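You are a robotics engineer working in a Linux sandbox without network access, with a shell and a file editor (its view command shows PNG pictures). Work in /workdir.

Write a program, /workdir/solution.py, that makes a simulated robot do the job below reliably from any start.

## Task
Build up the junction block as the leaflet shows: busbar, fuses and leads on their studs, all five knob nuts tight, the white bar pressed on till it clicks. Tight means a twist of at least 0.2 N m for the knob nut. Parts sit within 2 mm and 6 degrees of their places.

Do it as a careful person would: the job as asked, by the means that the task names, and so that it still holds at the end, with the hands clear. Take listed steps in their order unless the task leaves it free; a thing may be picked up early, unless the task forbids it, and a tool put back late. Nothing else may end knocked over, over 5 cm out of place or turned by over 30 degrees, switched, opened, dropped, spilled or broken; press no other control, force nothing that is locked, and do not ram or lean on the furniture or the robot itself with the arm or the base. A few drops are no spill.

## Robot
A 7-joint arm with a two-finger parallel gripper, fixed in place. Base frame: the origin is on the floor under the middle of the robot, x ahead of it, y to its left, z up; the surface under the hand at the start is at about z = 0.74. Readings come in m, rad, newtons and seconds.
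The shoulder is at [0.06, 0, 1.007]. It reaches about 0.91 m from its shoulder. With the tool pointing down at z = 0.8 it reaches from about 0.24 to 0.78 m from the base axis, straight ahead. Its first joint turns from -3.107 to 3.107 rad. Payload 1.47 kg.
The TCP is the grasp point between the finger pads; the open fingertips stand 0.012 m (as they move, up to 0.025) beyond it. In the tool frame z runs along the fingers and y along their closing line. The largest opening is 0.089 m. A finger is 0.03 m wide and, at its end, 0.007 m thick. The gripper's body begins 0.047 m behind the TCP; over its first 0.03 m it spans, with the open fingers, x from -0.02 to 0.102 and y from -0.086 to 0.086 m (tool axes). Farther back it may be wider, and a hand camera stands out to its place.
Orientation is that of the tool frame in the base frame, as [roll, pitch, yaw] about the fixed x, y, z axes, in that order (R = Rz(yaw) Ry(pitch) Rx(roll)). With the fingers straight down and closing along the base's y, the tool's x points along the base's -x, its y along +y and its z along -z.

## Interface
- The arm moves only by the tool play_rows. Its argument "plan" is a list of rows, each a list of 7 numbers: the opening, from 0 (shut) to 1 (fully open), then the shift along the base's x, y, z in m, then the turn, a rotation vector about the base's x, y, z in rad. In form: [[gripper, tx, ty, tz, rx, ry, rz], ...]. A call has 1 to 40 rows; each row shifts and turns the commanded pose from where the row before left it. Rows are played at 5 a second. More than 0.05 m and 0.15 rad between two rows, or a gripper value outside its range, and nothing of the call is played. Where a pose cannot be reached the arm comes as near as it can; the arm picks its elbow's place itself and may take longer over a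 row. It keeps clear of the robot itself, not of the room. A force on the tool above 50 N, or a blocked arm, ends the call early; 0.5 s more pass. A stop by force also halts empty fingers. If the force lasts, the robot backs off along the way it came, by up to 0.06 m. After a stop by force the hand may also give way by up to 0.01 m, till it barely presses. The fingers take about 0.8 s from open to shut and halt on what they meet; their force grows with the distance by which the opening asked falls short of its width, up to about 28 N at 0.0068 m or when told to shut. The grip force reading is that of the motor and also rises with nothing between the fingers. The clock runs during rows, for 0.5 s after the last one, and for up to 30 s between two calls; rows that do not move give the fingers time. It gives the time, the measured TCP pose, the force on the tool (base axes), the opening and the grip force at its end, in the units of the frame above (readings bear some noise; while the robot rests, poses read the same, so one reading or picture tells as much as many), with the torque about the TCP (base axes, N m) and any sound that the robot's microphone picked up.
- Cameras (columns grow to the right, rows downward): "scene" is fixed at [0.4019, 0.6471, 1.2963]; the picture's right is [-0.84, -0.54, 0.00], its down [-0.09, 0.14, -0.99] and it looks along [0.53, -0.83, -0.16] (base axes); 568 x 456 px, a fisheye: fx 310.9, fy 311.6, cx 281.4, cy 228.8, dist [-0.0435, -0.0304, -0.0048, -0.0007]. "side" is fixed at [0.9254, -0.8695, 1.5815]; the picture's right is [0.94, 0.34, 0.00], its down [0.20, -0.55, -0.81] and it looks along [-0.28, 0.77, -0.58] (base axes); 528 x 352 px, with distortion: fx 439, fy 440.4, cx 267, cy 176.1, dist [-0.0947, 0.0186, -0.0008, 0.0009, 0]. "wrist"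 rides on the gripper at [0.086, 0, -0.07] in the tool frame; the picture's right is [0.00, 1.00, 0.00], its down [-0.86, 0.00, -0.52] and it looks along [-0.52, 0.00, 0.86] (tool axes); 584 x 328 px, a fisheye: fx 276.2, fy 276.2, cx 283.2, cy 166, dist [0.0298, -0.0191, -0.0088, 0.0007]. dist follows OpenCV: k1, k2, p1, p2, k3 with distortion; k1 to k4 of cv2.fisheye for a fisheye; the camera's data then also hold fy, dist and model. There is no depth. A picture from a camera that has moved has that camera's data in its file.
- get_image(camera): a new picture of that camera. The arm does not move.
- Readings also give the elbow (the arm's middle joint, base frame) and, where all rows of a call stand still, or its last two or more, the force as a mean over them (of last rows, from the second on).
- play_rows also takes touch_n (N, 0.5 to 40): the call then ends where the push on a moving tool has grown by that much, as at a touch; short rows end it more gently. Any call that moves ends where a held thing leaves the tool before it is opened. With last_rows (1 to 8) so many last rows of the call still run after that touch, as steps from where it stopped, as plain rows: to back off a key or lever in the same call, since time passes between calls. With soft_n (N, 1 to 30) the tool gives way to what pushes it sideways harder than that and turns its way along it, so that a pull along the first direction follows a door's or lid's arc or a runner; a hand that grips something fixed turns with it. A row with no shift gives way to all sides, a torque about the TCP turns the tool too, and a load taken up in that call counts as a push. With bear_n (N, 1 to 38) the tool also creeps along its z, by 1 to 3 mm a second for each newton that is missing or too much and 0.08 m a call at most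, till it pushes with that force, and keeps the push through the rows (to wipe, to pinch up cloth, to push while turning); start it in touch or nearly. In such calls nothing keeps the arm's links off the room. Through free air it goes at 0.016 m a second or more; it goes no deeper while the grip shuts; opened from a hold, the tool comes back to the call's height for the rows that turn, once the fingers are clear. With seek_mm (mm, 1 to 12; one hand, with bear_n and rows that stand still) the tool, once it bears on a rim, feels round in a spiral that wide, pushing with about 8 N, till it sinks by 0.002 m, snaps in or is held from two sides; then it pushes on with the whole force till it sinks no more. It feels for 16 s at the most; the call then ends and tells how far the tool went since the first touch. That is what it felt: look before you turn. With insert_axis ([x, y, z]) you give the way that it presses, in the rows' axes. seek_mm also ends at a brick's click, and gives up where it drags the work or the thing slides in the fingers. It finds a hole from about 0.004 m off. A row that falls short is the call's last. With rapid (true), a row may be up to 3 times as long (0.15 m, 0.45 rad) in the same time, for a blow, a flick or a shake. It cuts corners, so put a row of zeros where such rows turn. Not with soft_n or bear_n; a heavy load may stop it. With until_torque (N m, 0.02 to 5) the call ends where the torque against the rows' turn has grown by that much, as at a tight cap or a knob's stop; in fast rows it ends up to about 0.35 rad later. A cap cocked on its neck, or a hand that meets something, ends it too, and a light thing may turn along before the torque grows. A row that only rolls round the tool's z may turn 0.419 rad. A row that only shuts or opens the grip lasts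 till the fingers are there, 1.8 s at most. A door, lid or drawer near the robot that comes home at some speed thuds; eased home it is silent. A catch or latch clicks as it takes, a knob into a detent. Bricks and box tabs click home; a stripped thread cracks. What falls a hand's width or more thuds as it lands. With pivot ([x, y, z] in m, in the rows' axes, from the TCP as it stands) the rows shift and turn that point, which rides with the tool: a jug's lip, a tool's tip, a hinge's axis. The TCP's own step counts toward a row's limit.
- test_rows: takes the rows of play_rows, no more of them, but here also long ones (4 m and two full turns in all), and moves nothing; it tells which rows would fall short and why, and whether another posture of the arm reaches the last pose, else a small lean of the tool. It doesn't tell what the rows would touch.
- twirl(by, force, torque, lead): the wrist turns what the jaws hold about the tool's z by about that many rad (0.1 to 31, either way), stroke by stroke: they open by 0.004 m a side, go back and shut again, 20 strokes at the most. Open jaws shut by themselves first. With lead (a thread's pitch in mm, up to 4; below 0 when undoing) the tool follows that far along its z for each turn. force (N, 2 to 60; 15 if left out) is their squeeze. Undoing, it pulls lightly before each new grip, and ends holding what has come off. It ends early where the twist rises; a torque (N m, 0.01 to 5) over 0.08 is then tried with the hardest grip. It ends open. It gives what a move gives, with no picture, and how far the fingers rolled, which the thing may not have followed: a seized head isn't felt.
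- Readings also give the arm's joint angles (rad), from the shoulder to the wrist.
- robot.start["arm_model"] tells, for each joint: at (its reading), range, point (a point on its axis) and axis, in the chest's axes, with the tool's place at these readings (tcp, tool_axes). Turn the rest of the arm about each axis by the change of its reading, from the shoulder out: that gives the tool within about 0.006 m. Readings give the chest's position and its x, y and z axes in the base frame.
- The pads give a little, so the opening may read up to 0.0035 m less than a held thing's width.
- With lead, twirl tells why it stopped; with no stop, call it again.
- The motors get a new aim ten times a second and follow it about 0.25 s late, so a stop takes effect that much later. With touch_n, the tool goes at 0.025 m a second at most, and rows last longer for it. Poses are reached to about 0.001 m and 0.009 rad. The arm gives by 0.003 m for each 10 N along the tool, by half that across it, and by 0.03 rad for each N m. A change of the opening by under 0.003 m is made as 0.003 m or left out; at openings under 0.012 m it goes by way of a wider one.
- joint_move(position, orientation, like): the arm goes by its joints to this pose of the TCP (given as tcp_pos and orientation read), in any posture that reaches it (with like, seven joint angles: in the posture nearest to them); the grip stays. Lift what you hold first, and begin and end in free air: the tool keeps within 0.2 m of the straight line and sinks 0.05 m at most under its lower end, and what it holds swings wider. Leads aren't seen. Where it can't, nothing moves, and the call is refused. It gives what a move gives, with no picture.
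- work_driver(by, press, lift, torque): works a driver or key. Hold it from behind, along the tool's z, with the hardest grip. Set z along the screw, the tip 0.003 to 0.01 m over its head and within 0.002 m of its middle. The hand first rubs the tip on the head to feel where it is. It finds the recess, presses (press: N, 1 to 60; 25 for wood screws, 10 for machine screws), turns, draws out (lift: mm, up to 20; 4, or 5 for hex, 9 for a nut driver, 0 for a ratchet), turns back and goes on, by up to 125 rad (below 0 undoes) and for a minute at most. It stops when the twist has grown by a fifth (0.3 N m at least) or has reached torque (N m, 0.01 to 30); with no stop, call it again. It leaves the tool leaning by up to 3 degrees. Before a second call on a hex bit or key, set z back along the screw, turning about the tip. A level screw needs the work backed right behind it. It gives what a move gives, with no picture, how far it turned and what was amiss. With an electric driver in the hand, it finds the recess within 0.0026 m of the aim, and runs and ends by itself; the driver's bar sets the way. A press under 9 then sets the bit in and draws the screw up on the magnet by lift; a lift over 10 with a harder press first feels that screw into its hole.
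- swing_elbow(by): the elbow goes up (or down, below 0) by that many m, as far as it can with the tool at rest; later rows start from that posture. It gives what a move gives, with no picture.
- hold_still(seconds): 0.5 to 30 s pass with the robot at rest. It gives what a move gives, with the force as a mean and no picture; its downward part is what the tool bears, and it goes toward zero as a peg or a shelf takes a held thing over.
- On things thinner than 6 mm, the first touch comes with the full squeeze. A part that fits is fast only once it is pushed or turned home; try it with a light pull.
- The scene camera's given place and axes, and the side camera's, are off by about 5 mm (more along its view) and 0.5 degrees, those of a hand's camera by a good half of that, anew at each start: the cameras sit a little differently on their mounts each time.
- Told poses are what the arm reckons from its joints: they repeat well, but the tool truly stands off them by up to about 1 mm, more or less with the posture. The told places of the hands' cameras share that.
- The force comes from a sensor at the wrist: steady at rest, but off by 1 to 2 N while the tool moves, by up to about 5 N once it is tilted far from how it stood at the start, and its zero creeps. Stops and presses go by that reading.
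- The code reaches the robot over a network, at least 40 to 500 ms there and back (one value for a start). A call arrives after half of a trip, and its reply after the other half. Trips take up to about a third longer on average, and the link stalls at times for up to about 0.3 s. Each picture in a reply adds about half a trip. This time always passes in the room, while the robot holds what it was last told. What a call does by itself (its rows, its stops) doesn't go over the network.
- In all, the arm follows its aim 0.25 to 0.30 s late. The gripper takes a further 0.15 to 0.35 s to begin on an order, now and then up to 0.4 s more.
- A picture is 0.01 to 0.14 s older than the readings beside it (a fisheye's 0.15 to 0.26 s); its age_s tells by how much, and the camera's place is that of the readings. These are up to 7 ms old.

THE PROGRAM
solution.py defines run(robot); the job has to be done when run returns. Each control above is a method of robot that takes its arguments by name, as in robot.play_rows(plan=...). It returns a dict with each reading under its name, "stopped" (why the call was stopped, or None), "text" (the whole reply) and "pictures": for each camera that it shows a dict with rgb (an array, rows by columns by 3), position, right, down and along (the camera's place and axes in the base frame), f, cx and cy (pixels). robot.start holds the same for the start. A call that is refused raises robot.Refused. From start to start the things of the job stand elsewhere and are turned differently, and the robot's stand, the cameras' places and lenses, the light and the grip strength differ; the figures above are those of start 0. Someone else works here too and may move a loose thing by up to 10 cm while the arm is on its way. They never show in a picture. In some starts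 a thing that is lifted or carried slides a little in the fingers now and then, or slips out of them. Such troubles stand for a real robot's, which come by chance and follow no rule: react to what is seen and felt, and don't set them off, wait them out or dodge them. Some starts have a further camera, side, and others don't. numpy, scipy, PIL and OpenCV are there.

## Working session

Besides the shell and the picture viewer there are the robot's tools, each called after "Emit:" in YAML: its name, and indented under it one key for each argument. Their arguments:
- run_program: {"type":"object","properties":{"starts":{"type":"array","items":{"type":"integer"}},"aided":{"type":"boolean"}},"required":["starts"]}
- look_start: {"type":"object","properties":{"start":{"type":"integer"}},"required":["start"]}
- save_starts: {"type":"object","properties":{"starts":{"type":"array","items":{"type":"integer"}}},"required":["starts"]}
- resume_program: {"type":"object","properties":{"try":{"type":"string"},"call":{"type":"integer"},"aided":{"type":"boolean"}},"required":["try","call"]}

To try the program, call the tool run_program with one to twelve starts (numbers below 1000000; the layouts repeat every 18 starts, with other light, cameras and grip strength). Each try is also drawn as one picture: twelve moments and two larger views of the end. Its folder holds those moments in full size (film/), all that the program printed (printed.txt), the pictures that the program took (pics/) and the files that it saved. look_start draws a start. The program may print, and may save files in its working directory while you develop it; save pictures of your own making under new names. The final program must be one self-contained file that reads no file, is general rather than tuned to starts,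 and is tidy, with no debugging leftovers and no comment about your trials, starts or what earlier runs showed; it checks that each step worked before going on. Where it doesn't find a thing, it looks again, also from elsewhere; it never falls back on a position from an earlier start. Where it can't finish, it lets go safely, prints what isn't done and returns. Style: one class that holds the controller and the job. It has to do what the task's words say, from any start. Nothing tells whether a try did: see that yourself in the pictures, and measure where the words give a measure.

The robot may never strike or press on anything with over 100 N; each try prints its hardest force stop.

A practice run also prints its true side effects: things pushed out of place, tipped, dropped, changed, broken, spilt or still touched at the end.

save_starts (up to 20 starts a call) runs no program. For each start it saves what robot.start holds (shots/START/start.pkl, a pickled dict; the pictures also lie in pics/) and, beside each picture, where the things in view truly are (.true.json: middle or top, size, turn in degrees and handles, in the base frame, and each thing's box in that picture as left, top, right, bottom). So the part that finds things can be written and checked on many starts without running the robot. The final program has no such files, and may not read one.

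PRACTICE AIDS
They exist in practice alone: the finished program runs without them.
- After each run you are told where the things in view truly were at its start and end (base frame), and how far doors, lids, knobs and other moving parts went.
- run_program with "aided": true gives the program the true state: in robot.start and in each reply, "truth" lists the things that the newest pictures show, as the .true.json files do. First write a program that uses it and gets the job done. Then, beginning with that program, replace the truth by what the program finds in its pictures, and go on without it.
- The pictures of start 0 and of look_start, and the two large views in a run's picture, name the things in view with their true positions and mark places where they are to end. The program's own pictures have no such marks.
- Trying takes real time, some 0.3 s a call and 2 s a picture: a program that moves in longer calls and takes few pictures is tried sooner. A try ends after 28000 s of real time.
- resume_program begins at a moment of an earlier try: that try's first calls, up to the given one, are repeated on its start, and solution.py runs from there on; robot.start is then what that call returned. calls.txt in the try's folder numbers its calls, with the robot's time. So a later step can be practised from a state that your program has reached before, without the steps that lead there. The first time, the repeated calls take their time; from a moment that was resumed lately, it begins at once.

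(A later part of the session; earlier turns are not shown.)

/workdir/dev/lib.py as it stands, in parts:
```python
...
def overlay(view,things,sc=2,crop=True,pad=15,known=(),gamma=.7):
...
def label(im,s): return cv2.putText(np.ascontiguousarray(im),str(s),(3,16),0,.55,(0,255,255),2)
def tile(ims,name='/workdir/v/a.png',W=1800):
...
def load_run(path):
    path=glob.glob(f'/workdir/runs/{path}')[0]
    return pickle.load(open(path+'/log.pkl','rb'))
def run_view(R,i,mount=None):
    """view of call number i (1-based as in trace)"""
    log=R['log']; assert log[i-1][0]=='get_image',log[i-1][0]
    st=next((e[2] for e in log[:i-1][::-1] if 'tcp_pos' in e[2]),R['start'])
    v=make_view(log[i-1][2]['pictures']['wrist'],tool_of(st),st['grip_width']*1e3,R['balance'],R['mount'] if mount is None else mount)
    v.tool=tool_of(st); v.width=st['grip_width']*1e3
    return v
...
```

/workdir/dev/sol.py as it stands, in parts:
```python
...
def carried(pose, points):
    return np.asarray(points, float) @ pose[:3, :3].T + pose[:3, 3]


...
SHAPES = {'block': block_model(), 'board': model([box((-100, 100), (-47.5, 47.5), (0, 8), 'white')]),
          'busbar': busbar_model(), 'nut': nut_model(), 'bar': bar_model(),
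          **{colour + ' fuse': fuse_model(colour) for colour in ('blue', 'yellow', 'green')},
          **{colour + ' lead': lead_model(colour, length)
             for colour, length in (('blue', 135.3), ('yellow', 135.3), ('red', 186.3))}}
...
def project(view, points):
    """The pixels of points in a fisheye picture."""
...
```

View /workdir/runs/035_start98/film.png

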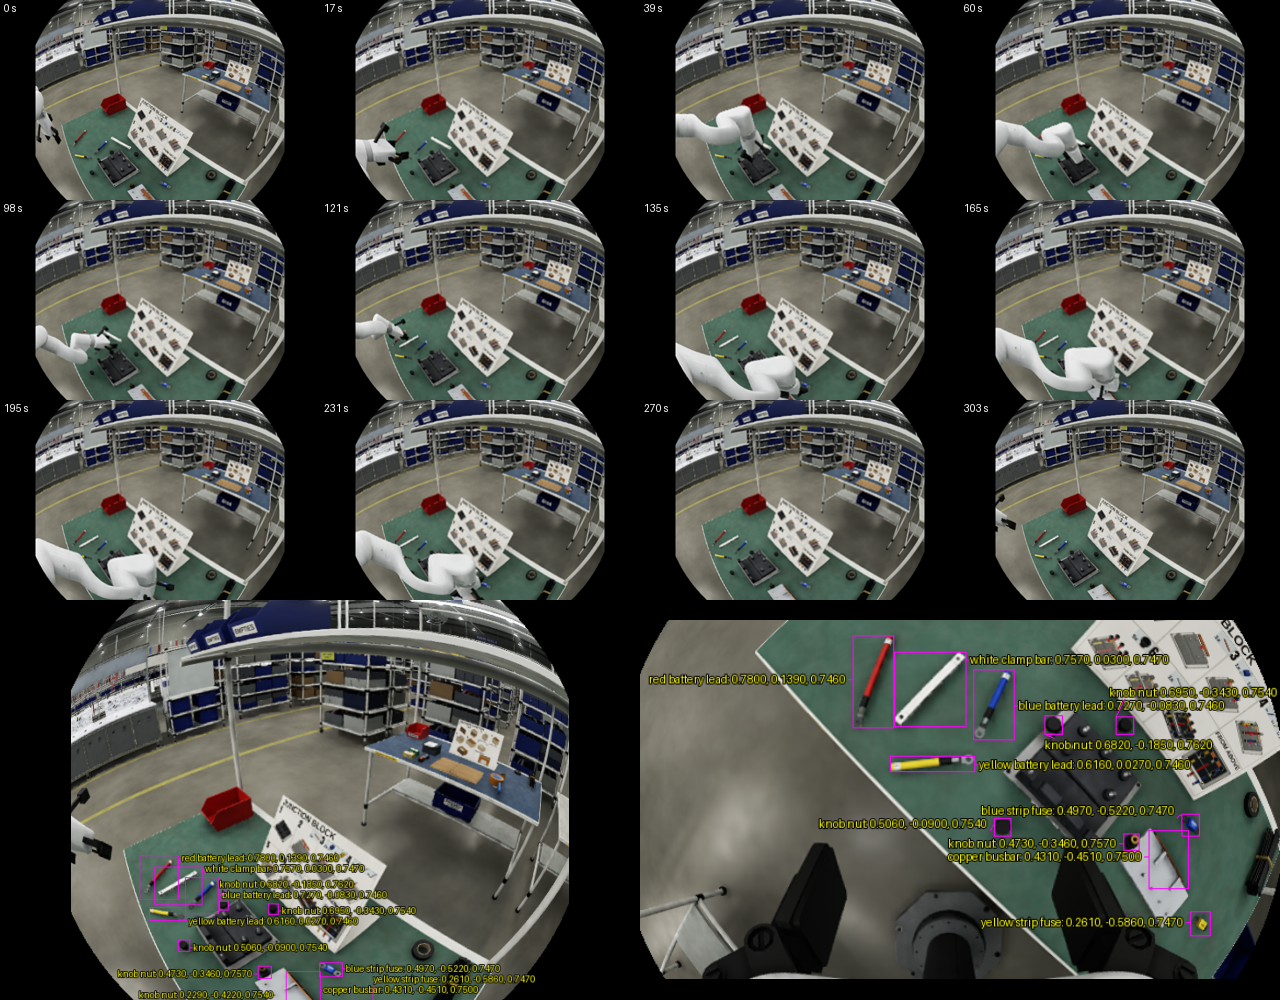

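```bash
cd /workdir/dev && cat > t36.py <<'E'
from lib import *
R=load_run('035_start98'); 
P=[t[3] for t in R['trace'] if t[0]==70][0]
ims=[]
for i in (67,70):
    v=run_view(R,i); print(v.camera[:3,3],v.camera[:3,2]); ims.append(label(overlay(v,[Record(shape=SHAPES['busbar'],pose=P)],sc=2,pad=60),i))
R=load_run('035_start94')
t=[t for t in R['trace'] if t[1]=='identify'][-1]
for i in (t[0]-3,t[0]):
    ims.append(label(overlay(run_view(R,i),[Record(shape=SHAPES['red lead'],pose=t[3])],sc=2,pad=70),i))
tile(ims)
E
python t36.py; cd ..; grep -v -e test_rows runs/035_start94/trace.txt | sed -n '/DROP red/,$p' | head -8 | cut -c1-230;  echo; grep -v -e test_rows runs/035_start96/trace.txt | sed -n '/DROP bar/,$p' | head -50 | cut -c1-210; echo; grep -B8 -A12 "!!.*passed its limit" runs/035_start90/trace.txt | cut -c1-230
```

```text
[ 393.33 -533.47  914.81] [ 0.07  0.52 -0.85]
[ 496.88 -452.97  914.41] [-0.52  0.05 -0.85]
#247 t=437 DROP red lead over [-53.  36. 111.] 0.0
#247 PRINT red lead: a move ended early (the held thing left the tool (practice))
#255 t=458 identify red lead none [] 
#261 t=466 identify red lead none [] 
#276 t=489 identify red lead none [] 
#303 t=527 identify red lead at [ 590.8 -241.5  754.6] yaw -44 tilt 0.1 list -0 sup 0.63 right 0.92 news 0.72 [(0, 2.56), (119, 2.49), (119, 2.47)] TRUE [-0.8  0.5 -0.6] tilt 0
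#303 PRINT red lead: it could not be gripped where it lay
#311 t=570 identify red lead at [ 590.7 -241.6  754.6] yaw -44 tilt 0.1 list 0 sup 0.57 right 0.90 news 0.71 [(0, 2.46), (119, 2.4), (119, 2.38)] TRUE [-0.7  0.6 -0.6] tilt 0

#722 t=1389 DROP bar over [ 28. 130. 112.] 0.0
#722 PRINT bar: a move ended early (the held thing left the tool (practice))
#730 t=1402 identify bar at [643.2 149.3 763.4] yaw 68 tilt 11.2 list -1 sup 0.78 right 0.94 news 0.78 [(11, 2.65), (0, 1.89), (89, 1.85)] TRUE [-0.2 -0.3  0.6] tilt 11
#733 t=1407 hover [-0.   -0.46  0.  ] sup 0.81 right 0.95 cost 0.3 state [  0.25 602.01 783.87  -2.2    0.     0.  ] q7 2.028
#736 t=1412 gripped short 0.0 F=[ 0.5 -0.3  0.7] Tz=-0.03 w=15.9 
#737 t=1412 reference [0.5 -0.7 -0.0 | [-0.1 -0.  -0.1]] 0.72  w=15.9 TRUE [-0.   0.6 -0.6] tilt 11
#741 t=1422 DROP bar over [-56.  51. 129.] 0.0
#741 PRINT bar: a move ended early (the held thing left the tool (practice))
#749 t=1445 identify bar none [] 
#755 t=1455 identify bar at [571.6 175.  747.6] yaw 164 tilt 90.0 list 90 sup 0.62 right 0.96 news 0.93 [(90, 2.59), (0, 2.5)] TRUE [-0.6  0.   0.4] tilt 90
#758 t=1459 hover [ 0.07 -0.54 -0.  ] sup 0.70 right 0.99 cost 0.2 state [  0.33 540.69 775.1   -0.61   0.     0.  ] q7 0.501
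#761 t=1464 gripped short 0.0 F=[ 0.6 -0.6  0.4] Tz=-0.01 w=13.9 
#762 t=1464 reference [-0.1 0.2 0.0 | [-0. -0. -0.]] 0.74  w=13.9 TRUE [-0.8 -0.4 -0.4] tilt 90
#766 t=1474 down short -0.1 F=[ 1.1 -0.9  1.3] Tz=0.08 w=13.9 [  0.44 535.16 766.6   -0.21   0.9   -0.19]
#774 t=1487 identify bar at [540.5 242.5 746.6] yaw -167 tilt 0.0 list -0 sup 0.56 right 0.86 news 0.81 [(0, 2.42), (90, 2.33)] TRUE [-0.5  0.5  0.4] tilt 180
#777 t=1492 hover [-0.13 -0.02 -0.  ] sup 0.68 right 0.97 cost 0.3 state [  0.47 538.26 767.1   -0.24   0.     0.  ] q7 0.19
#780 t=1497 gripped short 0.0 F=[ 0.6 -0.5  0.2] Tz=-0.01 w=15.9 
#781 t=1497 reference [-0.0 0.3 0.0 | [ 0.   0.1 -0.1]] 0.66  w=15.9 TRUE [-0.4 -0.2 -0.4] tilt 180
#785 t=1503 inspect [-0.0 0.1 0.0 | [0.  0.1 0.1]] 0.73 [-0.0 0.1 -0.1 | [0.  0.4 0.1]] 0.74 px 0.0 w=15.9 TRUE [-0.5 -0.2 -0.4] tilt 180
#787 t=1507 thread short 0.1 block [0.45 0.62] sup 0.44 off [ 0.21 -0.27  0.1 ] F=[ 0.5 -0.5 -0.1] Tz=-0.01 w=15.9
#794 t=1521 press 31  [-0.31 -0.42 -0.2 ] F=[-0.4 -0.6  3.3] Tz=0.00 w=0.0  []
#798 t=1530 press 38  [ 0.39 -0.32 -0.  ] F=[-1.  -0.5  4. ] Tz=-0.01 w=0.0  []
#802 t=1539 press 34  [-0.4   0.38 -0.1 ] F=[-0.8 -0.5  3.8] Tz=0.00 w=0.0  []
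#806 t=1548 press 34  [ 0.58  0.28 -0.1 ] F=[-0.3 -0.6  4. ] Tz=-0.01 w=0.0  []
#806 PRINT bar: it did not click
#814 t=1559 identify bar at [460.3  -0.7 805.6] yaw -90 tilt 0.0 list -0 sup 0.70 right 0.98 news 0.88 [(0, 2.68), (4, 2.67), (89, 2.4)] TRUE [-0.3  0.7  0.4] tilt 180
#817 t=1565 hover [ 0.12 -0.1  -0.  ] sup 0.86 right 0.97 cost 0.6 state [ -0.   400.32 826.1   -1.57   0.     0.  ] q7 1.569
#820 t=1570 gripped short 0.0 F=[ 0.5 -0.5  0.3] Tz=-0.01 w=15.9 
#821 t=1570 reference [0.0 -0.4 0.0 | [-0.   0.   0.1]] 0.84  w=15.9 TRUE [-0.8  0.3 -0.4] tilt 180
#825 t=1574 inspect [-0.0 -0.1 0.0 | [-0.   0.1 -0. ]] 0.83 [-0.0 -0.1 0.1 | [-0.   0.2 -0. ]] 0.83 px 0.0 w=15.9 TRUE [-0.4  0.3 -0.3] tilt 180
#827 t=1578 thread short -0.1 block [ 0.53 -0.22] sup 0.43 off [ 0.31  0.48 -0.1 ] F=[ 0.7 -0.6  0. ] Tz=-0.01 w=15.9
#834 t=1592 press 31  [-0.21 -0.52 -0.2 ] F=[-0.4 -0.5  3.7] Tz=-0.01 w=0.0  []
#838 t=1601 press 38  [0.49 0.28 0.2 ] F=[-0.9 -0.6  3.9] Tz=-0.02 w=0.0  []
#842 t=1610 press 34  [-0.    0.18 -0.1 ] F=[-0.8 -0.2  4.1] Tz=0.00 w=0.0  []
#846 t=1620 press 34  [ 0.28 -0.22 -0.1 ] F=[-0.8 -0.7  3.7] Tz=0.00 w=0.0  []
#846 PRINT bar: it did not click
#854 t=1631 identify bar at [459.6  -0.2 805.4] yaw -90 tilt 5.1 list -5 sup 0.75 right 0.97 news 0.88 [(5, 2.64), (0, 2.58), (89, 2.51)] TRUE [0.4 0.2 0.6] tilt 180
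#857 t=1638 hover [ 0.36  0.09 -0.  ] sup 0.66 right 0.98 cost 0.8 state [ -0.   399.56 825.92  -1.57   0.     0.  ] q7 1.566
#860 t=1643 gripped short 0.0 F=[ 0.7 -0.6  0.1] Tz=0.02 w=15.9 
#861 t=1643 reference [0.0 0.3 -0.0 | [ 0.   0.1 -0. ]] 0.83  w=15.9 TRUE [-0.1 -0.3 -0.6] tilt 180
#865 t=1647 inspect [-0.0 -0.3 -0.0 | [-0.   0.1  0.1]] 0.82 [-0.0 -0.4 -0.2 | [-0.   0.7  0.1]] 0.85 px 0.0 w=15.9 TRUE [-0.3 -0.7 -1. ] tilt 175
#867 t=1651 thread short 0.6 block [0.14 0.07] sup 0.41 off [-0.63 -0.02  0.56] F=[ 1.2 -0.8 -0.2] Tz=0.01 w=15.9
#874 t=1665 press 31  [ 0.19 -0.42 -0.1 ] F=[ 0.  -0.4  3.2] Tz=0.00 w=0.0  []
#878 t=1674 press 38  [-0.21 -0.12 -0.  ] F=[-0.6 -0.6  4.3] Tz=0.00 w=0.0  []
#882 t=1683 press 34  [ 0.3  -0.12 -0.  ] F=[-0.8 -0.4  3.7] Tz=-0.01 w=0.0  []
#886 t=1693 press 34  [ 0.18  0.08 -0.1 ] F=[-0.4 -1.   4.1] Tz=0.00 w=0.0  []
#886 PRINT bar: it did not click
#894 t=1704 identify bar at [460.7  -0.8 805.6] yaw -90 tilt 0.0 list 0 sup 0.73 right 0.97 news 0.89 [(0, 2.7), (4, 2.58), (89, 2.36)] TRUE [-0.7  0.8  0.4] tilt 180
#897 t=1711 hover [-0.34  0.2  -0.  ] sup 0.86 right 0.98 cost 0.7 state [ -0.   400.75 826.1   -1.57   0.     0.  ] q7 1.566
#900 t=1716 gripped short 0.0 F=[ 0.  -0.6  0.2] Tz=0.09 w=15.9 

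#337 t=922 reference [0.0 -0.4 -0.0 | [ 0. -0.  0.]] 0.48  w=12.8 TRUE [0.3 0.2 0.1] tilt 0
#341 t=929 inspect [0.1 0.6 0.0 | [-0.  -0.1  0.1]] 0.47 [0.0 0.6 0.3 | [ 0.  -1.7  0.1]] 0.61 px 0.0 w=12.8 TRUE [ 0.3 -0.1 -0.1] tilt 0
#343 t=933 thread short 9.3 block [-0.11 -0.15] sup 0.55 off [-0.34 -0.05  9.06] F=[-0.3 -0.2 -1.2] Tz=0.00 w=12.8
#344 t=937 !! play_rows stopped in row 6: it sank and bears again, or is held from two sides; the commanded pose is now the measured one [] [0.6017, 0.249, 0.8088] 0.0128
#344 t=937 thread short -0.5 block [-0.11 -0.15] sup 0.55 off [-0.97 -0.22 -1.79] F=[-0.4 -0.4  1. ] Tz=0.00 w=12.8
#347 t=942 seated red lead [0.1 0.6 0.0 | [-0.  -0.   0.4]] sup 0.72 right 0.80
#353 t=965 identify nut at [519.1 240.8 757.6] yaw -0 tilt 20.7 list 2 sup 0.07 right 0.96 news -0.00 [(20, 0.4), (50, 0.27)] TRUE [ 96.9 -98.8  18.4] tilt 180
#359 t=978 identify nut at [616.5 141.3 778.5] yaw 112 tilt 167.0 list 178 sup 0.31 right 0.84 news 0.32 [(167, 2.12), (179, 2.1), (12, 1.36)] TRUE [-0.5  0.7 -2.5] tilt 180
#361 t=987 !! play_rows stopped in row 8: the force on the tool passed its limit at 57 N (the readings are from after the stop); the commanded pose is now the measured one [] [0.6058, 0.1115, 0.8325] 0.0332
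#361 PRINT nut: a move ended early (stopped in row 8: the force on the tool passed its limit at 57 N (the readings are from after the stop); the commanded pose is now the measured one)
#370 t=1012 identify nut at [615.5 142.3 774.5] yaw -180 tilt 180.0 list -180 sup 0.29 right 0.90 news 0.39 [(179, 2.16), (156, 2.07), (0, 1.4)] TRUE [ 0.5 -0.3  1.5] tilt 180
#373 t=1022 hover [-1.07 -0.3   0.  ] sup 0.42 right 0.79 cost 3.9 state [  0.24 587.64 801.6   -0.27   0.08   0.29] q7 0.255
#376 t=1028 gripped short 0.0 F=[-0.   0.1 -0.2] Tz=0.01 w=16.5 
#377 t=1028 reference [-0.9 -0.0 -0.0 | [ 0. -0.  0.]] 0.25  w=16.5 TRUE [ 1.  -0.3 -2. ] tilt 180
#381 t=1038 DROP nut over [-106.  -70.  126.] 0.0
#381 PRINT nut: a move ended early (the held thing left the tool (practice))
#389 t=1052 identify nut at [802.5 203.5 753.5] yaw -0 tilt 0.0 list 0 sup 0.34 right 0.98 news 0.95 [(0, 2.31), (90, 1.74), (70, 1.71)] TRUE [-0.5 -0.5  0.5] tilt 0
#392 t=1056 hover [ 0.11 -1.    0.  ] sup 0.32 right 0.96 cost 0.9 state [  0.27 767.81 780.35   0.6    0.17  -0.25] q7 -0.611
#395 t=1063 gripped short 0.0 F=[ 0.1 -0.   0.1] Tz=0.00 w=27.3 
#396 t=1063 reference [0.0 0.1 -0.0 | [ 0.  0. -0.]] 0.35  w=27.3 TRUE [ 0.1  0.7 -0.5] tilt 0
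#400 t=1074 down short 0.1 F=[-0.4 -0.2  0.3] Tz=-0.02 w=27.3 [  0.76 478.02 780.7    0.25   0.07  -0.29]
```

View /workdir/v/a.png

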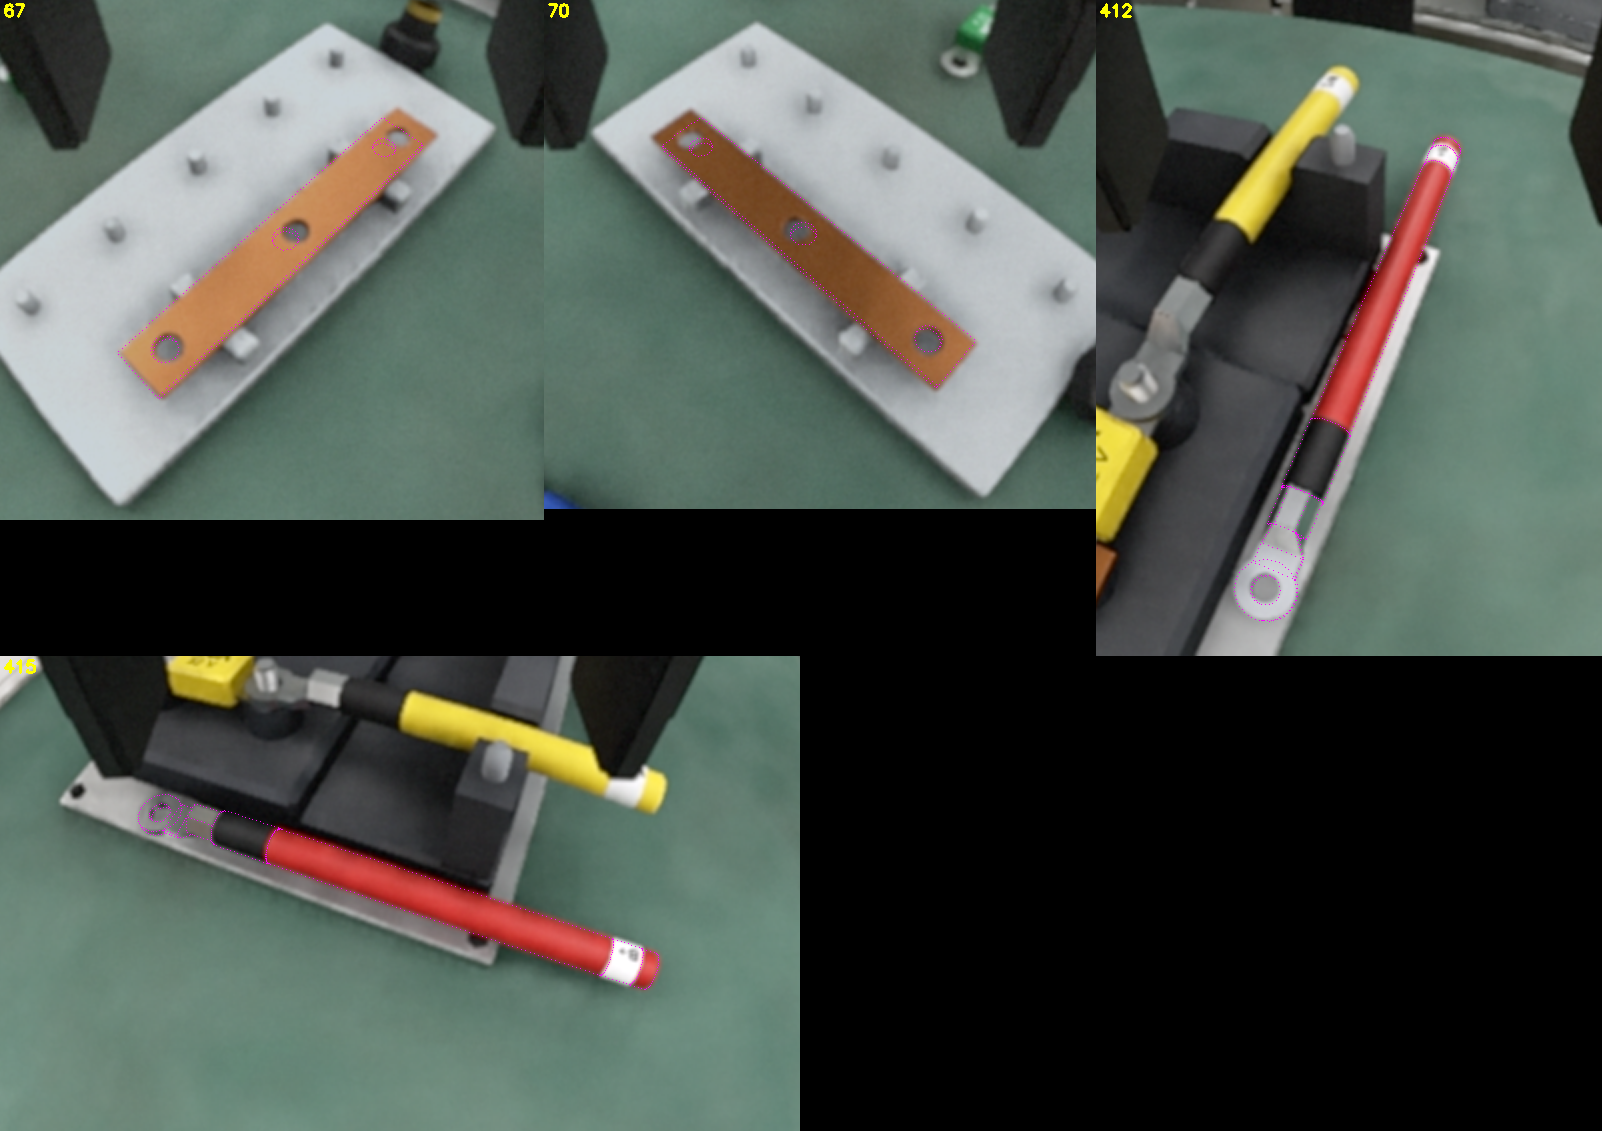

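```bash
cd /workdir/dev && cat > t37.py <<'E'
from lib import *
R=load_run('035_start96'); ims=[]
T=[t for t in R['trace'] if t[1] in('identify','hover') and t[2]=='bar']
for t in T[:2]+[x for x in T if x[0] in (755,758,774,777,817)]:
    v=run_view(R,t[0]); uv=project(v,carried(t[3],SHAPES['bar'].corners)); lo=np.maximum(uv.min(0)-12,0).astype(int); hi=(uv.max(0)+12).astype(int)
    im=cv2.resize(v.image[lo[1]:hi[1],lo[0]:hi[0],::-1].clip(0,255).astype(np.uint8),None,fx=2.2,fy=2.2,interpolation=cv2.INTER_CUBIC)
    ims.append(label(im,t[0]))
tile(ims)
E
python t37.py; cd ..; grep -h "inspect" runs/035_*/trace.txt | grep "w=20" | cut -c1-20,140-220; grep -v -e test_rows runs/035_start90/trace.txt | sed -n '1,75p' | grep -e DROP -e identify -e down -e wipe -e PRINT | cut -c1-200
```

```text
#78 t=170 inspect [-t 0
#56 t=95 inspect [0.
#56 t=105 inspect [-
#134 t=219 inspect [
#75 t=131 inspect [-
#94 t=163 inspect [09
#95 t=181 inspect [-9
#48 t=111 identify nut at [539.  136.6 753.5] yaw 0 tilt 0.0 list -0 sup 0.35 right 0.98 news 0.94 [(0, 2.31), (11, 2.26), (44, 2.04)] TRUE [ 0.  -0.6  0.5] tilt 0
#59 t=130 DROP nut over [-121.   56.  126.] 0.0
#59 PRINT busbar: a move ended early (the held thing left the tool (practice))
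#67 t=153 identify busbar at [788.5  80.6 759.2] yaw 142 tilt 0.0 list -0 sup 0.85 right 0.85 news 0.73 [(0, 2.69)] TRUE [-0.5 -0.6 -0.2] tilt 0
#89 t=203 identify blue fuse at [608.6 -58.  746.5] yaw -0 tilt 0.0 list 0 sup 0.51 right 0.81 news 0.77 [(0, 2.3), (179, 1.92), (89, 1.79)] TRUE [-0.6 -1.   0.5] tilt 0
#111 t=255 identify yellow fuse at [ 711.  -122.5  746.5] yaw 87 tilt 0.0 list -0 sup 0.53 right 0.85 news 0.81 [(0, 2.36), (179, 2.0), (89, 1.9)] TRUE [-0.  -0.5  0.5] tilt 0
#134 t=310 identify blue lead at [371.7 291.1 746.2] yaw 123 tilt 0.1 list 0 sup 0.72 right 0.89 news 0.84 [(0, 2.63), (119, 2.44), (119, 2.36)] TRUE [-0.7 -0.1 -0.2] tilt 0
#145 t=334 DROP blue lead over [-103.   35.  112.] 0.0
#145 PRINT blue lead: a move ended early (the held thing left the tool (practice))
#153 t=376 identify blue lead none [] 
#159 t=387 identify blue lead at [430.6 283.7 746.2] yaw 40 tilt 0.1 list 0 sup 0.60 right 0.89 news 0.82 [(0, 2.5), (119, 2.36), (119, 2.36)] TRUE [-0.6 -0.7 -0.2] tilt 0
#181 t=443 identify yellow lead at [508.   88.  746.2] yaw 137 tilt 0.1 list 0 sup 0.55 right 0.85 news 0.80 [(0, 2.39), (119, 2.22), (119, 2.19)] TRUE [ 0.  -1.  -0.2] tilt 0
#192 t=472 DROP yellow lead over [-95.  56.  92.] 0.0
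#192 PRINT yellow lead: a move ended early (the held thing left the tool (practice))
#200 t=507 identify yellow lead at [517.  240.5 792.6] yaw 43 tilt 60.0 list 60 sup 0.27 right 0.80 news 0.41 [(60, 2.07), (60, 2.05), (126, 2.02)] TRUE [ 0.  -2.5  2.4] tilt 31
#211 t=543 down short -0.6 F=[-0.2 -0.6  0.2] Tz=0.00 w=12.3 [  0.77 478.7  770.2    0.24  -0.01   0.03]
#219 t=573 identify yellow lead at [389.7 317.4 746.2] yaw 57 tilt 0.1 list -0 sup 0.70 right 0.85 news 0.79 [(0, 2.56), (119, 2.31), (179, 2.31)] TRUE [-0.7 -0.4 -0.2] tilt 0
#230 t=594 DROP yellow lead over [-116.  168.  111.] 0.0
#230 PRINT yellow lead: a move ended early (the held thing left the tool (practice))
#238 t=620 identify yellow lead at [395.9 328.1 746.2] yaw 58 tilt 0.1 list 0 sup 0.66 right 0.86 news 0.80 [(0, 2.53), (119, 2.3), (179, 2.24)] TRUE [ 0.1 -1.1 -0.2] tilt 0
#249 t=643 DROP yellow lead over [-96.  94. 112.] 0.0
#249 PRINT yellow lead: a move ended early (the held thing left the tool (practice))
#257 t=675 identify yellow lead at [484.4 296.7 746.2] yaw 46 tilt 120.0 list -120 sup 0.62 right 0.67 news 0.52 [(119, 2.28), (60, 2.09), (108, 2.09)] TRUE [-0.4 -0.7 -0.2] tilt 120
#263 t=693 identify yellow lead at [484.1 296.6 746.2] yaw 46 tilt 120.0 list -120 sup 0.60 right 0.70 news 0.59 [(119, 2.28), (60, 2.12), (119, 2.06)] TRUE [-0.1 -0.6 -0.2] tilt 120
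#266 t=721 wipe -0.3 F=[-0.1  0.1  0.3] Tz=0.00 w=0.0
#267 t=726 wiped [-11.65  23.54 -10.32] F=[0.2 0.8 3.9] Tz=-0.01 w=0.0
#269 PRINT yellow lead: it could not be gripped where it lay
```

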